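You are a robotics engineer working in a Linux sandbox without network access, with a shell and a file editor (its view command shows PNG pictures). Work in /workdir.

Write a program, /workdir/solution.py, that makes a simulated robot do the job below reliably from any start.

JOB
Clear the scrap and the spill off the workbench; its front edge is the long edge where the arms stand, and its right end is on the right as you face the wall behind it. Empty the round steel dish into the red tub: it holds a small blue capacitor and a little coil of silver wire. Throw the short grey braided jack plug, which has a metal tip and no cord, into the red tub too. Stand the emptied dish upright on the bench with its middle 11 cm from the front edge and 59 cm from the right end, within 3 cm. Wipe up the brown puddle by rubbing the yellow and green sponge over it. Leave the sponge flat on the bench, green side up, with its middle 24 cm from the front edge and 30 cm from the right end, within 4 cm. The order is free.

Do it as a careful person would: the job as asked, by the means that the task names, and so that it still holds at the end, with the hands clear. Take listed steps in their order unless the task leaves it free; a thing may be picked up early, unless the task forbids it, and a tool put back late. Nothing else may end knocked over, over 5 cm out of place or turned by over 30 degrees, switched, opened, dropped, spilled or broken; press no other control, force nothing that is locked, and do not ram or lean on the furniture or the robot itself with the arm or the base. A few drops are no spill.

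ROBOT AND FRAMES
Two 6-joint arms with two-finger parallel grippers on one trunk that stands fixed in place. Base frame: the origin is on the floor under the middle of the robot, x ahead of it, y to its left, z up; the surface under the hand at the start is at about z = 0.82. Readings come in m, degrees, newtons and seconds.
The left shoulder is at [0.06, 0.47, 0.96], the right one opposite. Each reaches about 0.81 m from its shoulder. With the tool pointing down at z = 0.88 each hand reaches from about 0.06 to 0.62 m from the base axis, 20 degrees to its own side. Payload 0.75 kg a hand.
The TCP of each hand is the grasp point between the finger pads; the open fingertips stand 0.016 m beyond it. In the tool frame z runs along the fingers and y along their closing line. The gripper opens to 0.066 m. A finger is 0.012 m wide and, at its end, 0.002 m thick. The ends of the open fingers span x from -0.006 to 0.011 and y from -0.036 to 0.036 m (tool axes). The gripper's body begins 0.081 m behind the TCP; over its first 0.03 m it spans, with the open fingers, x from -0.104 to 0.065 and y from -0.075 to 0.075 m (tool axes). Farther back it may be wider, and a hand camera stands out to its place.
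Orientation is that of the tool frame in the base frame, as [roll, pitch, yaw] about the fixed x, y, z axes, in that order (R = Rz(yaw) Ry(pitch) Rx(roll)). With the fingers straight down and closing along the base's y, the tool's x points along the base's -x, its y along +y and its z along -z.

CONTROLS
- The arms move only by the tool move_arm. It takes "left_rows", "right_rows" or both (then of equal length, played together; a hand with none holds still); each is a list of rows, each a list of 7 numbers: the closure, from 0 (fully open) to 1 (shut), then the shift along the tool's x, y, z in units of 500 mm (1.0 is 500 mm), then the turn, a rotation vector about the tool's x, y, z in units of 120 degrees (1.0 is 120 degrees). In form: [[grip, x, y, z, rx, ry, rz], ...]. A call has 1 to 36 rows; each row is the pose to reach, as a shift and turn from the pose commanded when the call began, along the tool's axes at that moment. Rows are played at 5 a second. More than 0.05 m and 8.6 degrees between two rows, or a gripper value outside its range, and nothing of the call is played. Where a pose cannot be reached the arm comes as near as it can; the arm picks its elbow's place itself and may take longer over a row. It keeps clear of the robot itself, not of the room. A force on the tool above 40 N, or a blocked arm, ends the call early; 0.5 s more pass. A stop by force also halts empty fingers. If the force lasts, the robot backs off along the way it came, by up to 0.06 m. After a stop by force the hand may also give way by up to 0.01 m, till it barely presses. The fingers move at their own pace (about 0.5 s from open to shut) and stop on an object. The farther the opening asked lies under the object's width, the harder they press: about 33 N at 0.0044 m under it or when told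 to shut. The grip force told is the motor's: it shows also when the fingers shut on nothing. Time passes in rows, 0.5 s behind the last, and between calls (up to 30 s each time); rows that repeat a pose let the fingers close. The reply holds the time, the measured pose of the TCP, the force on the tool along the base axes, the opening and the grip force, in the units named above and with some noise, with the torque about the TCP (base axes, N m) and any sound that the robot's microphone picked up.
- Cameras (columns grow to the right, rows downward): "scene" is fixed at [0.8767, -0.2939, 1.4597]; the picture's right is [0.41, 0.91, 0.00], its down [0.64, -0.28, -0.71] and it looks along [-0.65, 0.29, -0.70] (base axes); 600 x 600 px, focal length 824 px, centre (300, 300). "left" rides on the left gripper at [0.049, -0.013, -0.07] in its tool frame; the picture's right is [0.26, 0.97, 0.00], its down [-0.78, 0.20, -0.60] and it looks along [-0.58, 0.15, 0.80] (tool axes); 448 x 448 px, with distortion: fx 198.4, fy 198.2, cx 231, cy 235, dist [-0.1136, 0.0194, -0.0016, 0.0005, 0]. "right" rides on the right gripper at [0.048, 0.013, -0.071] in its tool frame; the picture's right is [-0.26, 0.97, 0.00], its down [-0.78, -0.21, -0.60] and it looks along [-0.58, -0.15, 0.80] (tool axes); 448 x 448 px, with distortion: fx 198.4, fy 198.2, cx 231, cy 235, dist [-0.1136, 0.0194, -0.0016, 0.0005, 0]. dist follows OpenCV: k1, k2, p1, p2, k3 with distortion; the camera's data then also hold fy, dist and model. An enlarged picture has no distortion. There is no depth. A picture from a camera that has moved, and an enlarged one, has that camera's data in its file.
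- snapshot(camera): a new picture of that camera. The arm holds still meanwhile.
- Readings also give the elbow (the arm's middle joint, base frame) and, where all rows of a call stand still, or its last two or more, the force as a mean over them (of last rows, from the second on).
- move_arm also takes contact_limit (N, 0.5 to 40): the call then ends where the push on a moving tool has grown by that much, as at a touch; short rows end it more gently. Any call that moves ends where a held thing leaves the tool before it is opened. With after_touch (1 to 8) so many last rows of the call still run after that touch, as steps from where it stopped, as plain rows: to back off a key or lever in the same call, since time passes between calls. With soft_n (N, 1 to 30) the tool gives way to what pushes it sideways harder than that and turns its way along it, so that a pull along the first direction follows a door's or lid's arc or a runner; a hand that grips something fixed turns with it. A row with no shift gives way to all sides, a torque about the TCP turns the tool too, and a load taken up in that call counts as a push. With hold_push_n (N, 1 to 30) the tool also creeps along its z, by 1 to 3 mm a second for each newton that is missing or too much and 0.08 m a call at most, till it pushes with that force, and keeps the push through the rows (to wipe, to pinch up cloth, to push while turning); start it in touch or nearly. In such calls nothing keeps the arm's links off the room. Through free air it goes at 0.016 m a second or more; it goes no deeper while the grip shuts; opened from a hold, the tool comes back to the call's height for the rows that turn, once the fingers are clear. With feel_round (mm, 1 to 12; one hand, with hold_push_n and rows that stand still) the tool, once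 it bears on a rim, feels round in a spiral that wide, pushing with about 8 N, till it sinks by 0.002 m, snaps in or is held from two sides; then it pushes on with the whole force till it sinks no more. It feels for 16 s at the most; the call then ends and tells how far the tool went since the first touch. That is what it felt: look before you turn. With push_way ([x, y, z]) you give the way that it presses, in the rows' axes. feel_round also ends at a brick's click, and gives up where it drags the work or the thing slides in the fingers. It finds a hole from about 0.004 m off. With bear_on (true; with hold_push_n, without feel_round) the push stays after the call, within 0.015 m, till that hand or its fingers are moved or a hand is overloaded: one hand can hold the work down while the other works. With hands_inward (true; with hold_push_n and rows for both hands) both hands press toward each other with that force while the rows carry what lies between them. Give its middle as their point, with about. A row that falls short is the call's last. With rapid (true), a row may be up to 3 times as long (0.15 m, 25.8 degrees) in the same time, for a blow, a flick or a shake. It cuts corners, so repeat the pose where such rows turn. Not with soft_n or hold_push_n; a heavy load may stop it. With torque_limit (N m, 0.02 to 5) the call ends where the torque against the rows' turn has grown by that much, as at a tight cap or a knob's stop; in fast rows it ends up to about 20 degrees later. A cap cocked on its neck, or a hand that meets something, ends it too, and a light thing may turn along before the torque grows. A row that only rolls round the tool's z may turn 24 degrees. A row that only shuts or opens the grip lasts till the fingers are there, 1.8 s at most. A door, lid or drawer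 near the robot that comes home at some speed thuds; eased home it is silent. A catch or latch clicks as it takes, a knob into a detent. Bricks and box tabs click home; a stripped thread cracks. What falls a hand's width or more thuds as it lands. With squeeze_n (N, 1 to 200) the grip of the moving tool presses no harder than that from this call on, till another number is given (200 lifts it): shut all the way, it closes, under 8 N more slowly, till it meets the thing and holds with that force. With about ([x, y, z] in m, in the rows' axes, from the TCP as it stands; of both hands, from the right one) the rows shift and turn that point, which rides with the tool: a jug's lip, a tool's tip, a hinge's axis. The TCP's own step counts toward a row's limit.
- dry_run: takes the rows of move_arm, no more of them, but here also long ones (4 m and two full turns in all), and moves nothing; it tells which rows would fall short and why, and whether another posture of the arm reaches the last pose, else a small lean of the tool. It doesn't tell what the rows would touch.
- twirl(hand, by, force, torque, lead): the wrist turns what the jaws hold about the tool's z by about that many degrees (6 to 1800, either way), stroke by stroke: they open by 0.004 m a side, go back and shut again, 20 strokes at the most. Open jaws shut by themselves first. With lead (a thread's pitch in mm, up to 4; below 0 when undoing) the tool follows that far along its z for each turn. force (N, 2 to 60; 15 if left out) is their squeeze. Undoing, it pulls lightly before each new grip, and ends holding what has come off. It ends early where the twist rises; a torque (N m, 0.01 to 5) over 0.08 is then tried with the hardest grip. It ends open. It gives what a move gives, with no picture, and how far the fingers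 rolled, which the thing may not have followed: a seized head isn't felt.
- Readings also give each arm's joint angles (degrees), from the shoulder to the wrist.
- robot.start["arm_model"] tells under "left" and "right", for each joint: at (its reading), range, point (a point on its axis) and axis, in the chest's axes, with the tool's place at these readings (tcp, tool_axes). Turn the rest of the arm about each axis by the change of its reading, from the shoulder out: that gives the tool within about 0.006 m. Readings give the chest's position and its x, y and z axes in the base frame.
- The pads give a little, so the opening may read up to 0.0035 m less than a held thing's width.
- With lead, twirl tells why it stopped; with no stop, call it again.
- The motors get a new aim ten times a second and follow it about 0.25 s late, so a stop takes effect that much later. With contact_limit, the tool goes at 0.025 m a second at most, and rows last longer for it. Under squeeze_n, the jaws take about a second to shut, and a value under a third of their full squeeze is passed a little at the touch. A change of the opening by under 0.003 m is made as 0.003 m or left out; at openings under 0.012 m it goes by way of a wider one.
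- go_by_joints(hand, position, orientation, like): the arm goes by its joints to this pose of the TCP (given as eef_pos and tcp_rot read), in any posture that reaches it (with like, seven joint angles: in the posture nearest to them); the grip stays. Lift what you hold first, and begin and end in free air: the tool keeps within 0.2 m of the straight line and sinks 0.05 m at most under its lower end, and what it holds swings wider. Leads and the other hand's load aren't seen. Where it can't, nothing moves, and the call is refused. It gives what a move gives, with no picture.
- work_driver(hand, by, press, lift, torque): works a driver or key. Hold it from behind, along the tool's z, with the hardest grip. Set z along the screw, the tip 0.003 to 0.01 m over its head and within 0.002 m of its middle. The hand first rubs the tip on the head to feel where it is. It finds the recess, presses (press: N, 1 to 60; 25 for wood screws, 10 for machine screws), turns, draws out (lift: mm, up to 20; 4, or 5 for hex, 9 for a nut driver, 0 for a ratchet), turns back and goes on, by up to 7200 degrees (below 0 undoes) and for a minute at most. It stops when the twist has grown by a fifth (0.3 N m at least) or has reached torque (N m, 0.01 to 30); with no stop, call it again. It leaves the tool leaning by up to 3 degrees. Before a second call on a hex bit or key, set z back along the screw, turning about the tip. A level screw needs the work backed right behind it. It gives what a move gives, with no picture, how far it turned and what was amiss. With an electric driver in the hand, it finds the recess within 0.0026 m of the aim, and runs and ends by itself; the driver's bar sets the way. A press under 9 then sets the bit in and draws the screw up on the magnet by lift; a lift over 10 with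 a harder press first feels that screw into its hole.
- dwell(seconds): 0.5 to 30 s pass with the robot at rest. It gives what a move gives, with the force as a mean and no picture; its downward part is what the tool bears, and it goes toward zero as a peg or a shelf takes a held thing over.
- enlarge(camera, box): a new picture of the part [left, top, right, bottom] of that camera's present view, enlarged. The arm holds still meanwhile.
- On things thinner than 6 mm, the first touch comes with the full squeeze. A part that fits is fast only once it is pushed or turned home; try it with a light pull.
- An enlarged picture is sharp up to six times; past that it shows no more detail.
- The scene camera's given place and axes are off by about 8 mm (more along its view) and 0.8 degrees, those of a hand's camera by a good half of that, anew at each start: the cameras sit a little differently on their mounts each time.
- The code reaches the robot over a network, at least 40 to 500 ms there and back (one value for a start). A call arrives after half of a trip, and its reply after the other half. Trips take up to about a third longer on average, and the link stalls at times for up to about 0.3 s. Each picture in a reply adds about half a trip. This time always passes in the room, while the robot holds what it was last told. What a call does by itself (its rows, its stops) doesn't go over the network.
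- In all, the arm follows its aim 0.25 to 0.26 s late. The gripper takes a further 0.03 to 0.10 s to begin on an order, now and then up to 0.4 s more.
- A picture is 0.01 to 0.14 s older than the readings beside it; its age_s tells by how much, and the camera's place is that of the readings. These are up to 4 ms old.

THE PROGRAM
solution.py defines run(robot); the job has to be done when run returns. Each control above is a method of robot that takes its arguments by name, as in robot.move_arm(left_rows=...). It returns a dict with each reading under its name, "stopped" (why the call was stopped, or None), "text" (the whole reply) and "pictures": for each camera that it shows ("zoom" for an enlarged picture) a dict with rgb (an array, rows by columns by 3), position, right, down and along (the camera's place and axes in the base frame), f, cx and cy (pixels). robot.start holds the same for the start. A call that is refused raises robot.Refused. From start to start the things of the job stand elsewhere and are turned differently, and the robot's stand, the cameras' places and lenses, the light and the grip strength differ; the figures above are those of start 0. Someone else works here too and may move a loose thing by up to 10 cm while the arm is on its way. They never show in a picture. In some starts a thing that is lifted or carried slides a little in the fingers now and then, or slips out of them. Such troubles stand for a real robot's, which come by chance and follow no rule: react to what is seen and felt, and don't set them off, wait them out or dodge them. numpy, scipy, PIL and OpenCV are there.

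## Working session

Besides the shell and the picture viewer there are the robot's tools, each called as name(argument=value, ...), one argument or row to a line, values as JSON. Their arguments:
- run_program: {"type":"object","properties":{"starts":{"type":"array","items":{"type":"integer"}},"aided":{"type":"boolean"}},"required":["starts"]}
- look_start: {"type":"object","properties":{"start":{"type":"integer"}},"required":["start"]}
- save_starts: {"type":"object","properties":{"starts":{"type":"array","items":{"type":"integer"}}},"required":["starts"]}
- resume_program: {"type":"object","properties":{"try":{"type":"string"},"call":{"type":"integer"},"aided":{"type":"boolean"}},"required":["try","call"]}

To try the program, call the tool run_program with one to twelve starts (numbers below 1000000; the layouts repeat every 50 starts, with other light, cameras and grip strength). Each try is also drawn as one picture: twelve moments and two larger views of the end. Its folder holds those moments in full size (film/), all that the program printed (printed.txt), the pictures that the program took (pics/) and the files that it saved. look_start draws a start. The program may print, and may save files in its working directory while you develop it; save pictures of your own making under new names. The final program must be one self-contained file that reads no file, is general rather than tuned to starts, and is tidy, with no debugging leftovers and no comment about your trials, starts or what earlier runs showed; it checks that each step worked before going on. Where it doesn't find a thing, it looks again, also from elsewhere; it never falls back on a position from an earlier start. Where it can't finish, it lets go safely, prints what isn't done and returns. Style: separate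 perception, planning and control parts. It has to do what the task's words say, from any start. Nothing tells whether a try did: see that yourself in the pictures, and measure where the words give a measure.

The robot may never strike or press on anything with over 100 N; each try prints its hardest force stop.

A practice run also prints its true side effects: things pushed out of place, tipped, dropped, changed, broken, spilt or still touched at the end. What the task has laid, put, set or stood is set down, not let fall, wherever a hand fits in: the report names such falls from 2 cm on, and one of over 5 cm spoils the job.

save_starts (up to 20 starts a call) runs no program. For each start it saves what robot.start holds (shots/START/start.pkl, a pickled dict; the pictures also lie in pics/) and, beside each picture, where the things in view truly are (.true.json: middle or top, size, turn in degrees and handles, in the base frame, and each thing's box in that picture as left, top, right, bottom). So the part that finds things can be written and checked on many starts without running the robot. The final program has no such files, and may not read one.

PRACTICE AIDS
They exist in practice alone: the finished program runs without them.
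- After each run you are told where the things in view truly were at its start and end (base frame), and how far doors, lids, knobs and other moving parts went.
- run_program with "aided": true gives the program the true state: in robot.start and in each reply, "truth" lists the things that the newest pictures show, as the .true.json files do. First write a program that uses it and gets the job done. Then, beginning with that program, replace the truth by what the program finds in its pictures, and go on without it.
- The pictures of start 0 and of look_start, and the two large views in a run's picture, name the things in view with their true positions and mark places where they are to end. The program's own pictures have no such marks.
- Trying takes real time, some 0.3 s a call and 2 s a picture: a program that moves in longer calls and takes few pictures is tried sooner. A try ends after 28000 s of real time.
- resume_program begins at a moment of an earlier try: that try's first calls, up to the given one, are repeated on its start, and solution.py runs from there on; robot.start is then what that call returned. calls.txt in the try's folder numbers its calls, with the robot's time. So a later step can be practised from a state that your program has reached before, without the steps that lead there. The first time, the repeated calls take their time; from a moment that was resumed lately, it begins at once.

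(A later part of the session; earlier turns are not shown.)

View /workdir/dev/m1.png

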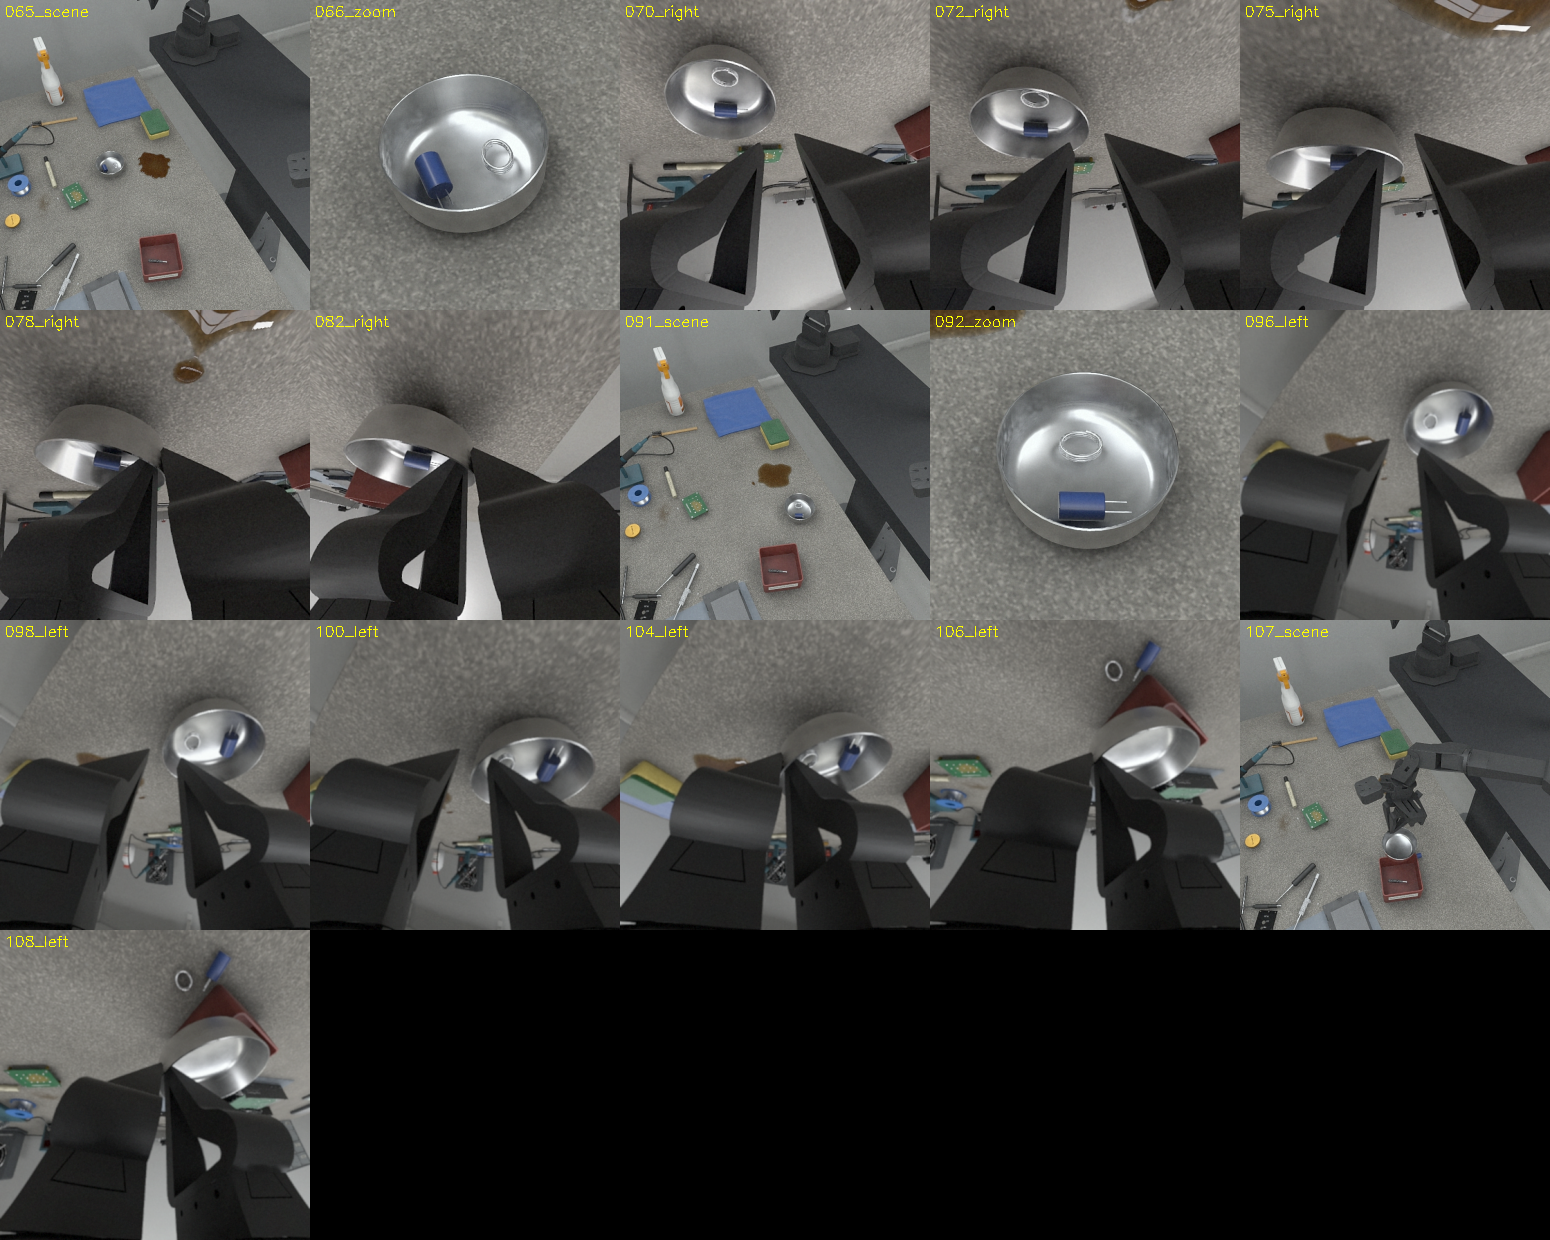

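```bash
cd /workdir; ls; ls src dev; wc -l src/*.py solution.py
```

```text
dev
pics
runs
shots
solution.py
src
start0
dev:
a.txt
an1.py
an2.py
base0.py
build.sh
cam.py
cams.py
coil.pkl
coil_data.py
dishdata.py
e1.py
e2.py
e3.py
e4.py
edge_start0.pkl
edge_start1.pkl
edge_start2.pkl
edge_start3.pkl
edge_start4.pkl
edge_start5.pkl
edge_start6.pkl
edge_start7.pkl
edge_start8.pkl
edge_start9.pkl
edgedata.py
ends.py
exp1.py
exp2.py
exp3.py
exp4.py
exp_cling.py
exp_half.py
exp_spill.py
exp_tub.py
final_v1.py
final_v2.py
final_v3.py
fing.py
force.npy
held.pkl
held_data.py
held_fit.py
held_fit2.py
helddata.py
hist.py
judge.py
lag2.py
lag3.py
lag4.py
lagdata.py
lib.py
m1.png
m2.png
map1.png
map4.png
mont.py
moved.py
other.py
p0.txt
p1.txt
play_013_start14.pkl
play_013_start2.pkl
play_013_start5.pkl
play_013_start6.pkl
play_013_start8.pkl
play_013_start9.pkl
plugdata.py
pm.py
pud.pkl
pud.py
pud2.py
pud3.py
pud4.py
pud5.py
rec.py
reg.py
replay.py
shots.py
src_v1
sub.py
summ.py
survey
survey_data.py
t0.py
t1.py
t2.py
t3.py
t4.py
t_152.py
t_42.py
t_cap.py
t_coil0.py
t_coil1.py
t_corner.py
t_dish.py
t_dish2.py
t_dish3.py
t_dish4.py
t_dish5.py
t_dishgrip.py
t_edge.py
t_edge2.py
t_edge_prep.py
t_edge_show.py
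t_elbow.py
t_force.py
t_fz.py
t_held.py
t_held2.py
t_hue.py
t_loc.py
t_park.py
t_plan.py
t_plat.py
t_plat2.py
t_plug.py
t_plug2.py
t_plug3.py
t_plug4.py
t_pud.py
t_ranges.py
t_rough.py
t_scene.py
t_screen.py
t_tub.py
t_tub2.py
t_tub3.py
t_var.py
tail.py
truth.py
tub.pkl
tub2.pkl
tub_data.py
tub_data2.py

src:
00_head.py
10_see.py
15_things.py
20_plan.py
30_control.py
40_job.py
   174 src/00_head.py
   375 src/10_see.py
   285 src/15_things.py
   418 src/20_plan.py
   195 src/30_control.py
   476 src/40_job.py
  1923 solution.py
  3846 total
```

```bash
cd /workdir; cat src/00_head.py src/40_job.py
```

```text
"""Clears a workbench with two arms: scrap into the tub, dish and sponge to their places, puddle wiped up.

Perception  matches the grain of the bench top between the cameras. That yields one map of the bench,
            the true pose of a hand from one picture, and the places of the things.
Planning    chooses hands, grasps and paths that are in reach and clear of the things on the bench.
Control     moves the hands to true poses.
Job         runs the steps and checks each one.

Lengths are in metres and angles in degrees, in the robot's base frame.
"""
import copy
import re
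from collections import Counter
from contextlib import suppress
from dataclasses import dataclass, replace
from functools import cached_property
from itertools import product
from typing import NamedTuple

import cv2
import numpy as np
from scipy.ndimage import map_coordinates
from scipy.optimize import least_squares, minimize
from scipy.spatial.transform import Rotation

BENCH_Z = 0.82
HANDS = ("left", "right")

# Goals: distance from the front edge, distance from the right end.
GOALS = {"dish": (0.11, 0.59), "sponge": (0.24, 0.30)}


@dataclass(frozen=True)
class Shape:
    """An upright prism with rounded corners."""
    length: float
    width: float
    corner: float
    height: float

    @property
    def round(self):
        return self.length == 2 * self.corner

    @property
    def hull(self):
        """Points round the foot and the top, in the shape's own frame."""
        spokes = heading(np.arange(15, 360, 30.0))
        ring = np.sign(spokes) * (np.array([self.length, self.width]) / 2 - self.corner) + self.corner * spokes
        ring = np.r_[ring, (ring + np.roll(ring, 1, axis=0)) / 2]
        return np.concatenate([np.c_[ring, np.full(len(ring), z)] for z in (0, self.height)])


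TUB = Shape(0.0895, 0.0895, 0.006, 0.055)
SPONGE = Shape(0.095, 0.065, 0.008, 0.031)
DISH = Shape(0.079, 0.079, 0.0395, 0.029)
PLUG = Shape(0.044, 0.007, 0.003, 0.007)
CAPACITOR = Shape(0.019, 0.0125, 0.002, 0.0125)
COIL = Shape(0.016, 0.016, 0.008, 0.01)

FULL_OPENING = 0.066
FINGERTIP = 0.016  # how far the fingertips stand beyond the TCP
X_AXIS, Y_AXIS, UP = np.eye(3)
FINGERS_DOWN = np.diag([-1.0, 1.0, -1.0])


class Failed(Exception):
    """A step could not be done."""


TROUBLES = (Failed, ValueError, cv2.error)  # a fit can also break down on a poor picture


# ---------------------------------------------------------------- geometry

def turn(axis, degrees):
    """The rotation about an axis; either may be an array of many."""
    vectors = np.asarray(axis, float) * np.asarray(degrees, float)[..., None]
    return Rotation.from_rotvec(vectors.reshape(-1, 3), degrees=True).as_matrix().reshape(vectors.shape + (3,))


def turn_between(a, b):
    """The rotation vector, in base axes, that takes orientation a to b."""
    return Rotation.from_matrix(b @ a.T).as_rotvec(degrees=True)


def wrapped(degrees):
    return (degrees + 180) % 360 - 180


def heading(degrees):
    return np.stack([np.cos(np.radians(degrees)), np.sin(np.radians(degrees))], -1)


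def bearing(vector):
    return np.degrees(np.arctan2(vector[..., 1], vector[..., 0]))


def at_height(xy, height=0.0):
    """The point at this height over the bench."""
    xy = np.asarray(xy, float)[..., :2]
    return np.concatenate([xy, np.full(xy.shape[:-1] + (1,), BENCH_Z + height)], -1)


def distance(a, b):
    return float(np.linalg.norm(np.subtract(a, b)))


@dataclass(frozen=True, eq=False)
class Pose:
    """A position and an orientation, or arrays of many."""
    p: np.ndarray
    R: np.ndarray

    @classmethod
    def stack(cls, poses):
        return cls(np.array([pose.p for pose in poses]), np.array([pose.R for pose in poses]))

    def __getitem__(self, index):
        return Pose(self.p[index], self.R[index])

    def __matmul__(self, other):
        """Chains two poses, or carries points from this frame into its parent."""
        if isinstance(other, Pose):
            return Pose(self.p + (self.R @ other.p[..., None])[..., 0], self.R @ other.R)
        return (self.p if self.p.ndim == 1 else self.p[..., None, :]) + other @ np.swapaxes(self.R, -1, -2)

    def inverse(self):
        back = np.swapaxes(self.R, -1, -2)
        return Pose(-(back @ self.p[..., None])[..., 0], back)

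    def raised(self, height):
        return self.shifted(height * UP)

    def shifted(self, shift):
        return Pose(self.p + shift, self.R)

    def nudged(self, change):
        """Shifted by the first three numbers and turned by the last three (radians)."""
        return Pose(self.p + change[:3], Rotation.from_rotvec(change[3:]).as_matrix() @ self.R)

    def toward(self, other, share):
        return Pose(self.p + share * (other.p - self.p), turn(turn_between(self.R, other.R), share) @ self.R)


@dataclass(frozen=True, eq=False)
class Thing:
    """A thing that rests on the bench; yaw is the heading of its length."""
    shape: Shape
    xy: np.ndarray
    yaw: float = 0.0

    @property
    def pose(self):
        return Pose(at_height(self.xy), turn(UP, self.yaw))

    @property
    def hull(self):
        return self.pose @ self.shape.hull

    def turned_like(self, other):
        """The same thing, its yaw given as near to the other's as its symmetry allows."""
        if self.shape.round:
            return replace(self, yaw=other.yaw)
        folds = 4 if self.shape.length == self.shape.width else 2
        return replace(self, yaw=other.yaw + wrapped(folds * (self.yaw - other.yaw)) / folds)

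    def outside(self, points):
        """The signed distance of points from the footprint."""
        s = self.shape
        local = np.abs((np.asarray(points)[..., :2] - self.xy) @ heading(np.array([self.yaw, self.yaw + 90])).T)
        over = local - [s.length / 2 - s.corner, s.width / 2 - s.corner]
        return np.linalg.norm(np.maximum(over, 0), axis=-1) + np.minimum(over.max(-1), 0) - s.corner



# ---------------------------------------------------------------- the job: getting about and finding things

SURVEY_PLACES = {"right": [(0.33, -0.16, 1.06), (0.36, -0.33, 1.10), (0.31, -0.44, 1.11)],
                 "left": [(0.35, 0.065, 1.035), (0.38, 0.30, 1.04)]}
SEARCH_PLACES = [np.array(place) for place in product((0.30, 0.46), (-0.2, 0.02, 0.24))]
SEARCH_RADIUS = 0.14
FINDERS = {"tub": find_tubs, "dish": find_dishes, "sponge": find_sponges,
           "plug": find_plugs, "capacitor": find_capacitors, "coil": find_coils}
SCRAP = ("plug", "capacitor", "coil")
SCRAP_DEPTH = 0.35  # what lies farther from the front edge is not taken for scrap
WORK_DEPTH = 0.39  # the same for the tub, the dish and the sponge


class Workcell:
    """The robot at the bench: what it knows of the things, how it finds them and how it gets about."""

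    def __init__(self, robot):
        readings = dict(robot.start)
        self.hands = {name: Hand(robot, readings, name) for name in HANDS}
        self.arms = {name: hand.arm for name, hand in self.hands.items()}
        self.cameras = Cameras(robot)
        self.parked = {name: plan_park(arm, self.cameras.scene_pose.p) for name, arm in self.arms.items()}
        self.survey_shots = []
        self.edges = None
        self.things = {}  # those that rest on the bench, as last seen
        self.lifted = set()  # the names of those that a hand has taken at some time
        self.clutter = []  # the small things that lie about as they did before the work began

    def room(self, *without):
        return Room(keep_out(self.edges)).plus(*(thing for name, thing in self.things.items() if name not in without))

    def travel(self, hand, goal):
        load = hand.load.points if hand.load else None
        _, path = route(hand.arm, self.room(), hand.pose, goal, hand.aimed_opening, load)
        hand.follow(path, 0.012 if hand.load else 0.02)

    def park(self, but=None):
        """Takes the empty hands out of the way and out of the scene camera's view of the bench."""
        for hand in self.hands.values():
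            if hand is not but and not hand.load and distance(hand.pose.p, self.parked[hand.name].p) > 0.05:
                if hand.pose.p[2] < CRUISE_Z:
                    hand.follow([hand.pose.raised(CRUISE_Z - hand.pose.p[2])], 0.008)
                hand.aimed_opening = FULL_OPENING
                self.travel(hand, self.parked[hand.name])

    def survey(self):
        """Calibrates the cameras against each other and finds the bench's edges. Each call adds new views."""
        cameras, shots = self.cameras, self.survey_shots
        aside = len(shots) * np.array([0.003, -0.003, 0.001])
        self.hands["right"].follow([self.hands["right"].pose.raised(max(SAFE_Z - self.hands["right"].pose.p[2], 0))])
        for name, places in SURVEY_PLACES.items():
            hand = self.hands[name]
            for place in places:
                hand.follow([Pose(place + aside, FINGERS_DOWN)], 0.025)
                shots.append((hand, *cameras.glance(hand)))
            hand.follow([self.parked[name]], 0.025)
            views = [view for owner, view, _ in shots if owner is hand]
            mounts = [calibrate_mount(view, hand.given_mount, hand.opening) for view in views]
            mounts = [mount for mount in mounts if mount is not None] or [hand.given_mount]
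            hand.arm.camera = min(mounts, key=lambda mount: sum(distance(mount.p, other.p) for other in mounts))
        scene = cameras.scene()
        cameras.map = BenchMap(scene)
        ties = [(view.at(read @ hand.arm.camera), read.p, cameras.locate(hand, view, read, [(70, 0)]))
                for hand, view, read in shots]
        cameras.scene_pose = adjust_scene_camera(scene, [tie for tie in ties if tie[2] is not None])
        scene = scene.at(cameras.scene_pose)
        cameras.map = BenchMap(scene)
        located = [(hand, cameras.locate(hand, view, read, [(50, 0)])) for hand, view, read in shots]
        located = [(hand, view) for hand, view in located if view is not None]
        if len({hand.name for hand, _ in located}) < len(HANDS):
            raise Failed("a hand's pictures don't match the scene camera's")
        for _, view in located:
            cameras.map.add(view)
        self.edges = find_edges([scene, *(view for _, view in located)])
        if self.edges is None:
            raise Failed("the bench's edges don't show")
        self.clutter = [found[0] for found in strays(scene, Grid(*WORK_AREA), 0.003)]
        self.clutter += find_capacitors(scene, any_shape=True)

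    def remove(self, name):
        """Notes that a thing leaves the bench, and returns it."""
        thing = self.things.pop(name)
        self.lifted.add(name)
        self.clutter = [other for other in self.clutter if distance(other.xy, thing.xy) > 0.012]
        return thing

    def bare(self, view):
        """The same view without what the large things cover."""
        return view.hidden_by(*(thing.hull for name, thing in self.things.items() if name not in SCRAP))

    def lies_free(self, name, thing):
        """Whether scrap lies by itself on the front of the bench. Of what lay there at first, only the plug counts."""
        from_front, from_right = self.edges.measure(thing.xy)
        is_new = all(distance(thing.xy, old.xy) > 0.012 for old in self.clutter)
        return (0 < from_front < SCRAP_DEPTH and from_right > 0 and self.room(name).gap(thing.pose.p[None]) > 0.003
                and (is_new or (name == "plug" and name not in self.lifted)))

    def find_scrap(self, view, name, near):
        """The likely pieces of scrap in a view. What is seen from afar counts only if it holds up when enlarged."""
        found = FINDERS[name](self.bare(view), near, SEARCH_RADIUS)
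        for thing in sorted(found, key=lambda thing: near is not None and distance(thing.xy, near) > 0.015):
            if self.lies_free(name, thing) and distance(view.pose.p, thing.pose.p) < 0.3:
                yield thing
            elif self.lies_free(name, thing):
                yield from FINDERS[name](self.bare(self.cameras.zoom(thing.pose.p, 0.06)), thing.xy, 0.015)

    def spot(self, view, name, anywhere=False):
        """Notes a thing's place if the view shows it about where it was last, or anywhere; says whether it does."""
        known = self.things.get(name)
        near = known.xy if known and not anywhere else None
        for thing in self.find_scrap(view, name, near) if name in SCRAP else FINDERS[name](view, near, SEARCH_RADIUS):
            if self.edges.measure(thing.xy)[0] < WORK_DEPTH:
                self.things[name] = thing.turned_like(known or thing)
                return True
        return False

    def look_down_on(self, xy, height):
        """The view of a hand's camera from straight over a place."""
        cost, name, pose = plan_view(self.arms, self.room(), xy, height)
        if cost >= FEASIBLE:
            raise Failed("no hand gets there to look")
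        hand = self.hands[name]
        self.park(but=hand)
        hand.aimed_opening = FULL_OPENING
        self.travel(hand, pose)
        self.cameras.look(hand)
        hand.follow([pose], 0.008)
        return self.cameras.look(hand)

    def views(self, near=None):
        """Ever more thorough looks at the bench, beginning round a place if one is given."""
        places = SEARCH_PLACES
        if near is not None:
            places = [near, *(place for place in places if distance(place, near) < 0.22)]
        with suppress(Failed):
            self.park()
        yield self.cameras.scene()
        for place in places:
            yield self.cameras.zoom(at_height(place), 0.16)
        for place in places:
            with suppress(Failed):
                yield self.look_down_on(place, 0.26)

    def search(self, name):
        """Looks for a thing from wherever it takes, and says whether it is found."""
        if name in self.things and any(self.spot(view, name) for view in self.views(self.things[name].xy)):
            return True
        return any(self.spot(view, name, anywhere=True) for view in self.views())

    def seek(self, name):
        if not self.search(name):
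            raise Failed(f"the {name} is nowhere to be seen")
        return self.things[name]

    def unmoved(self, hand, name):
        """Looks at a thing from the hand, or else from the scene camera; says whether it is still where it was."""
        cameras, before, load, views = self.cameras, self.things[name], hand.load, []
        for look in (lambda: cameras.look(hand), cameras.scene, lambda: cameras.zoom(at_height(before.xy), 0.16)):
            views.append(look().hidden_by(hand.pose @ load.points) if load else look())
            if self.spot(views[-1], name):
                after = self.things[name]
                return distance(before.xy, after.xy) < 0.01 and abs(after.yaw - before.yaw) < 15
        if name == "tub" and any(shows_corner(view, before) for view in views):
            return True
        raise Failed(f"the {name} is out of sight")


# ---------------------------------------------------------------- the job: the steps

class Job:
    """Looks at what is left to do and does the first such thing, until nothing is left."""
    TRIES = 6
    TRIES_IN_A_ROW = 3  # then the other steps get their turn, which may clear the way

    def __init__(self, robot):
        self.cell = Workcell(robot)
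        self.cameras = self.cell.cameras
        self.in_tub = set()
        self.pours = 0
        self.puddle = None  # the places that it covered at first
        self.stains = None  # the places that are to be wiped
        self.rubbed = False
        self.needed = {self.cell.survey: "the whole job, since the bench could not be surveyed"}  # with what is amiss

    def goal(self, name):
        return self.cell.edges.place(*GOALS[name])

    # ------------------------------------------------------------ taking and leaving things

    def take(self, name, grasp, opening):
        """Goes on to a thing, closes the fingers to this opening and lifts it."""
        cell, hand = self.cell, self.cell.hands[grasp.hand]
        if grasp.cost >= FEASIBLE:
            raise Failed(f"there is no way to take the {name}")
        cell.park(but=hand)
        hand.aimed_opening = grasp.opening
        cell.travel(hand, cell.things[name].pose @ grasp.stages[0])
        for stage in grasp.stages[1:3]:
            if not cell.unmoved(hand, name):
                raise Failed(f"the {name} has been moved")
            hand.go(cell.things[name].pose @ stage)
        thing = cell.things[name]
        if grasp.stages[3:]:
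            hand.go(*(thing.pose @ stage for stage in grasp.stages[3:]), step=0.002, swing=2)
        self.cameras.look(hand)
        hand.set_opening(opening)
        if not hand.holds:
            raise Failed(f"the fingers missed the {name}")
        hand.load = Load(name, cell.remove(name), grasp.grip, USUAL_SAG if name == "dish" else np.zeros(6))
        hand.go(hand.pose.raised(0.024), tolerance=0.005)
        return hand

    def measure_grip(self, hand):
        """Learns the hand's true pose and how the dish lies in it."""
        view, load = self.cameras.look(hand), hand.load
        if load.name == "dish":
            load.sag = find_sag(view, self.cameras.tool_in_latest(), load.first_grip, load.sag)

    def lower(self, hand, thing, opening):
        """Sets the load down so that it rests as thing does, and opens the fingers."""
        self.cell.travel(hand, (thing.pose @ hand.load.grip).raised(0.018))
        self.measure_grip(hand)
        with suppress(Stopped):
            hand.go((thing.pose @ hand.load.grip).raised(-0.001), step=0.003)
        if (hand.pose @ hand.load.points)[:, 2].min() > BENCH_Z + 0.012:
            raise Failed(f"the {hand.load.name} doesn't come down to the bench")
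        self.cell.things[hand.load.name], hand.load = thing, None
        hand.set_opening(opening)

    def put_down(self, hand, xy, leeway):
        """Leaves the load on a clear place within leeway of xy and takes the hand off it."""
        load, room = hand.load, self.cell.room()
        self.measure_grip(hand)
        thing = Thing(load.origin.shape, clear_place(room, load.origin.shape, xy, leeway))
        if load.name == "sponge":
            cost, thing, shift = plan_sponge_rest(hand.arm, room, thing.xy, load.grip)
            opening = FULL_OPENING
        else:
            cost, thing = plan_stand(hand.arm, room, thing, load.grip)
            shift, opening = np.zeros(3), hand.opening + 0.018
        if cost >= FEASIBLE:
            raise Failed(f"there is no way to put the {load.name} down there")
        self.lower(hand, thing, opening)
        hand.follow([hand.pose.shifted(shift), hand.pose.shifted(shift).raised(0.045)], 0.004)
        if load.name == "sponge":  # it fills the open jaws, so the fingers feel whether it has come along
            hand.set_opening(SPONGE_GRIP)
            if hand.holds:
                hand.load = replace(load, origin=self.cell.remove("sponge"))
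                raise Failed("the sponge clings to the fingers")

    def put_away(self, hand):
        """Leaves the dish or the sponge at its goal, and scrap where both hands reach it."""
        if hand.load.name in GOALS:
            self.put_down(hand, self.goal(hand.load.name), 0.012)
        else:
            self.put_down(hand, np.array([self.cell.edges.place(0.09, 0)[0], 0.0]), 0.06)

    def put_back(self, hand):
        self.put_down(hand, hand.load.origin.xy, 0.05)

    def let_go(self, hand):
        """Lowers the load where it is until it bears on something, and opens the fingers."""
        with suppress(Stopped):
            hand.follow([hand.pose.raised(BENCH_Z - (hand.pose @ hand.load.points)[:, 2].min())], 0.003)
        hand.set_opening(FULL_OPENING)

    def bring_to_tub(self, hand, plan):
        """Plans the tool's poses for the tub as it then stands, carries the load to the first, and returns them."""
        cell, start = self.cell, hand.pose
        for _ in range(3):
            cost, poses = plan(hand.arm, cell.room("tub"), cell.things["tub"], hand.load)
            if cost >= FEASIBLE:
                raise Failed(f"there is no way to bring the {hand.load.name} to the tub")
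            cell.travel(hand, poses[0])
            try:
                unmoved = cell.unmoved(hand, "tub")
            except Failed:  # the hand and its load hide it
                cell.travel(hand, start)
                unmoved = cell.unmoved(hand, "tub")
            if unmoved:
                self.measure_grip(hand)
                cost, adjusted = plan(hand.arm, cell.room("tub"), cell.things["tub"], hand.load)
                poses = adjusted if cost < FEASIBLE else poses
                cell.travel(hand, poses[0])
                return poses
        raise Failed("the tub keeps moving")

    def inspect_tub(self, *expected):
        """Notes which of the expected things lie in the tub; looks from a second place if one doesn't show."""
        cell = self.cell
        for height, aside in ((0.2, 0.0), (0.24, 0.025)):
            if not self.in_tub >= set(expected):
                cell.spot(cell.look_down_on(cell.things["tub"].xy + (0, aside), height), "tub")
                tub = cell.things["tub"]
                self.in_tub |= tub_contents(self.cameras.zoom(at_height(tub.xy), 0.07), tub) & set(expected)

    def recover(self):
        """After a failed step: puts down what is still held, notes where a lost thing went, and opens the fingers."""
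        for hand in self.cell.hands.values():
            for way in (self.put_away, self.put_back, self.let_go):
                with suppress(*TROUBLES):
                    if hand.load and hand.holds:
                        hand.follow([hand.pose.raised(0.015)], 0.005)
                        way(hand)
            if hand.load:
                below = (hand.pose @ hand.load.points).mean(0)[:2]
                self.cell.things[hand.load.name], hand.load = replace(hand.load.origin, xy=below), None
            if hand.aimed_opening < FULL_OPENING:
                hand.set_opening(min(hand.opening + 0.02, FULL_OPENING))

    # ------------------------------------------------------------ the steps

    def throw(self, name):
        cell = self.cell
        tub, thing = cell.seek("tub"), cell.seek(name)
        hand = self.take(name, plan_pinch(cell.arms, cell.room(name, "tub"), thing, tub), 0.0)
        over, inside = self.bring_to_tub(hand, lambda arm, room, tub, load: plan_drop(arm, room, tub, load.points))
        hand.follow([inside], 0.006)
        hand.load = None
        hand.set_opening(max(DROP_OPENING, hand.opening + 0.01))
        hand.follow([over], 0.006)
        self.inspect_tub(name)

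    def throw_plug(self):
        if "plug" in self.cell.lifted:
            self.inspect_tub("plug")
        if "plug" not in self.in_tub:
            self.throw("plug")

    def gather(self, name):
        """Deals with a thing from the dish that isn't in the tub: it lies on the bench, or else still in the dish."""
        self.inspect_tub(name)
        if name in self.in_tub:
            return
        if self.cell.search(name):
            self.throw(name)
        elif self.pours < 2:
            self.empty_dish()
        else:
            raise Failed(f"the {name} is nowhere to be seen")

    def gather_capacitor(self):
        self.gather("capacitor")

    def gather_coil(self):
        self.gather("coil")

    def plan_dish(self, pour):
        cell = self.cell
        dish = cell.seek("dish")
        close = self.cameras.zoom(at_height(dish.xy, 0.015), 0.06)
        inside = find_capacitors(close, dish.xy, DISH.corner, floor=0.004, any_shape=True)  # the steel mirrors it
        room, tub = (cell.room("dish", "tub"), cell.things["tub"]) if pour else (cell.room("dish"), None)
        return plan_dish_grasp(cell.arms, room, dish, next(iter(inside), None), self.goal("dish"), tub)

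    def empty_dish(self):
        """Pours the dish out over the tub. If that is awkward from where it stands, it goes to its goal first."""
        self.cell.seek("tub")
        grasp = self.plan_dish(pour=True)
        if grasp.cost > EASY and distance(self.cell.things["dish"].xy, self.goal("dish")) > 0.03:
            self.stand_dish()
            grasp = self.plan_dish(pour=True)
        hand = self.take("dish", grasp, 0.0)
        self.measure_grip(hand)
        poses = self.bring_to_tub(hand, lambda arm, room, tub, load: plan_pour(arm, room, tub, load.grip))
        for part in (poses[:7], poses[7:10], poses[10:]):
            hand.follow(part, 0.008, 3)
            self.cameras.look(hand)
        self.pours += 1
        for part in (poses[8:], poses[:8]):
            hand.follow([pose.raised(0.012) for pose in reversed(part)], 0.012, 5)
            self.cameras.look(hand)
        self.put_away(hand)
        self.inspect_tub("capacitor", "coil")

    def stand_dish(self):
        self.put_away(self.take("dish", self.plan_dish(pour=False), 0.0))

    def take_sponge(self, *errands):
        cell = self.cell
        sponge = cell.seek("sponge")
        return self.take("sponge", plan_straddle(cell.arms, cell.room("sponge"), sponge, errands), SPONGE_GRIP)

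    def wipe(self):
        cell = self.cell
        if self.stains is None:
            raise Failed("the puddle is nowhere to be seen")
        round_stains = self.stains[np.argmax(self.stains @ heading(np.arange(0, 360, 90)).T, axis=0)]
        hand = self.take_sponge(0.2 * self.stains.mean(0) + 0.8 * round_stains, self.goal("sponge")[None])
        cost, strokes = plan_wipe(hand.arm, cell.room(), self.stains, hand.load.grip)
        if cost >= FEASIBLE:
            raise Failed("there is no way to rub the sponge over the puddle")
        cell.travel(hand, strokes[0].raised(0.015))
        self.cameras.look(hand)
        hand.follow([pose.raised(-0.004) for pose in strokes + strokes[::-1]], 0.015)
        self.rubbed = True
        hand.follow([strokes[0].raised(0.018)], 0.006)
        self.put_away(hand)

    def lay_sponge(self):
        self.put_away(self.take_sponge(self.goal("sponge")[None]))

    # ------------------------------------------------------------ the checks

    def check_puddle(self):
        """Says whether the puddle is gone, and notes what is to be wiped: the rests if they are small, or else all."""
        cell = self.cell
        if self.puddle is None:
            patches = (patch for view in cell.views() for patch in find_puddles(cell.bare(view)))
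            self.puddle = next((p for p in patches if cell.room().gap(at_height(p.mean(0))[None]) > 0), None)
        if self.puddle is None:
            return False
        middle = self.puddle.mean(0)

        def look_closely():
            return find_stains(cell.bare(self.cameras.zoom(at_height(middle), 0.11)), middle)

        stains, in_sight = look_closely()
        if in_sight < 0.92:
            with suppress(Failed):
                cell.look_down_on(middle, 0.22)
                stains = np.r_[stains, look_closely()[0]]
                cell.park()
        self.stains = stains if self.rubbed and len(stains) < 1500 else np.r_[self.puddle, stains]
        return len(self.stains) < 70

    def review(self):
        """Looks at the bench and notes the steps that are still needed."""
        cell = self.cell
        with suppress(Failed):
            cell.park()
        scene = self.cameras.scene()
        seen = {name for name in ("tub", "dish", "sponge") if cell.spot(scene, name)}
        wiped = self.check_puddle()

        def placed(name, tolerance):
            with suppress(Failed):
                thing = cell.things[name] if name in seen else cell.seek(name)
                return distance(thing.xy, self.goal(name)) < tolerance

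        emptied = self.pours > 0 or self.in_tub >= {"capacitor", "coil"}
        astray = {"capacitor", "coil"} - self.in_tub if emptied else set()
        checks = [("plug" in self.in_tub, self.throw_plug, "the jack plug is not seen in the tub"),
                  (emptied, self.empty_dish, "the dish is not emptied"),
                  ("capacitor" not in astray, self.gather_capacitor, "the capacitor is not seen in the tub"),
                  ("coil" not in astray, self.gather_coil, "the coil is not seen in the tub"),
                  (placed("dish", 0.018), self.stand_dish, "the dish doesn't stand at its place"),
                  (wiped, self.wipe, "the puddle is not wiped up"),
                  (placed("sponge", 0.024), self.lay_sponge, "the sponge doesn't lie green side up at its place")]
        self.needed = {step: amiss for done, step, amiss in checks if not done}

    def attempt(self, step):
        try:
            step()
            return True
        except TROUBLES as trouble:
            print(f"{step.__name__}: {trouble}")
            self.recover()
            return False

    def run(self):
        tries = Counter()
        surveyed = any(self.attempt(self.cell.survey) for _ in range(3))
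        while surveyed and any(self.attempt(self.review) for _ in range(3)):
            step = min(self.needed, key=lambda step: tries[step] // self.TRIES_IN_A_ROW, default=None)
            if step is None or tries[step] >= self.TRIES:
                break
            tries[step] += 1
            self.attempt(step)
        print(f"Not done: {'; '.join(self.needed.values())}." if self.needed else "Done.")


def run(robot):
    Job(robot).run()
```

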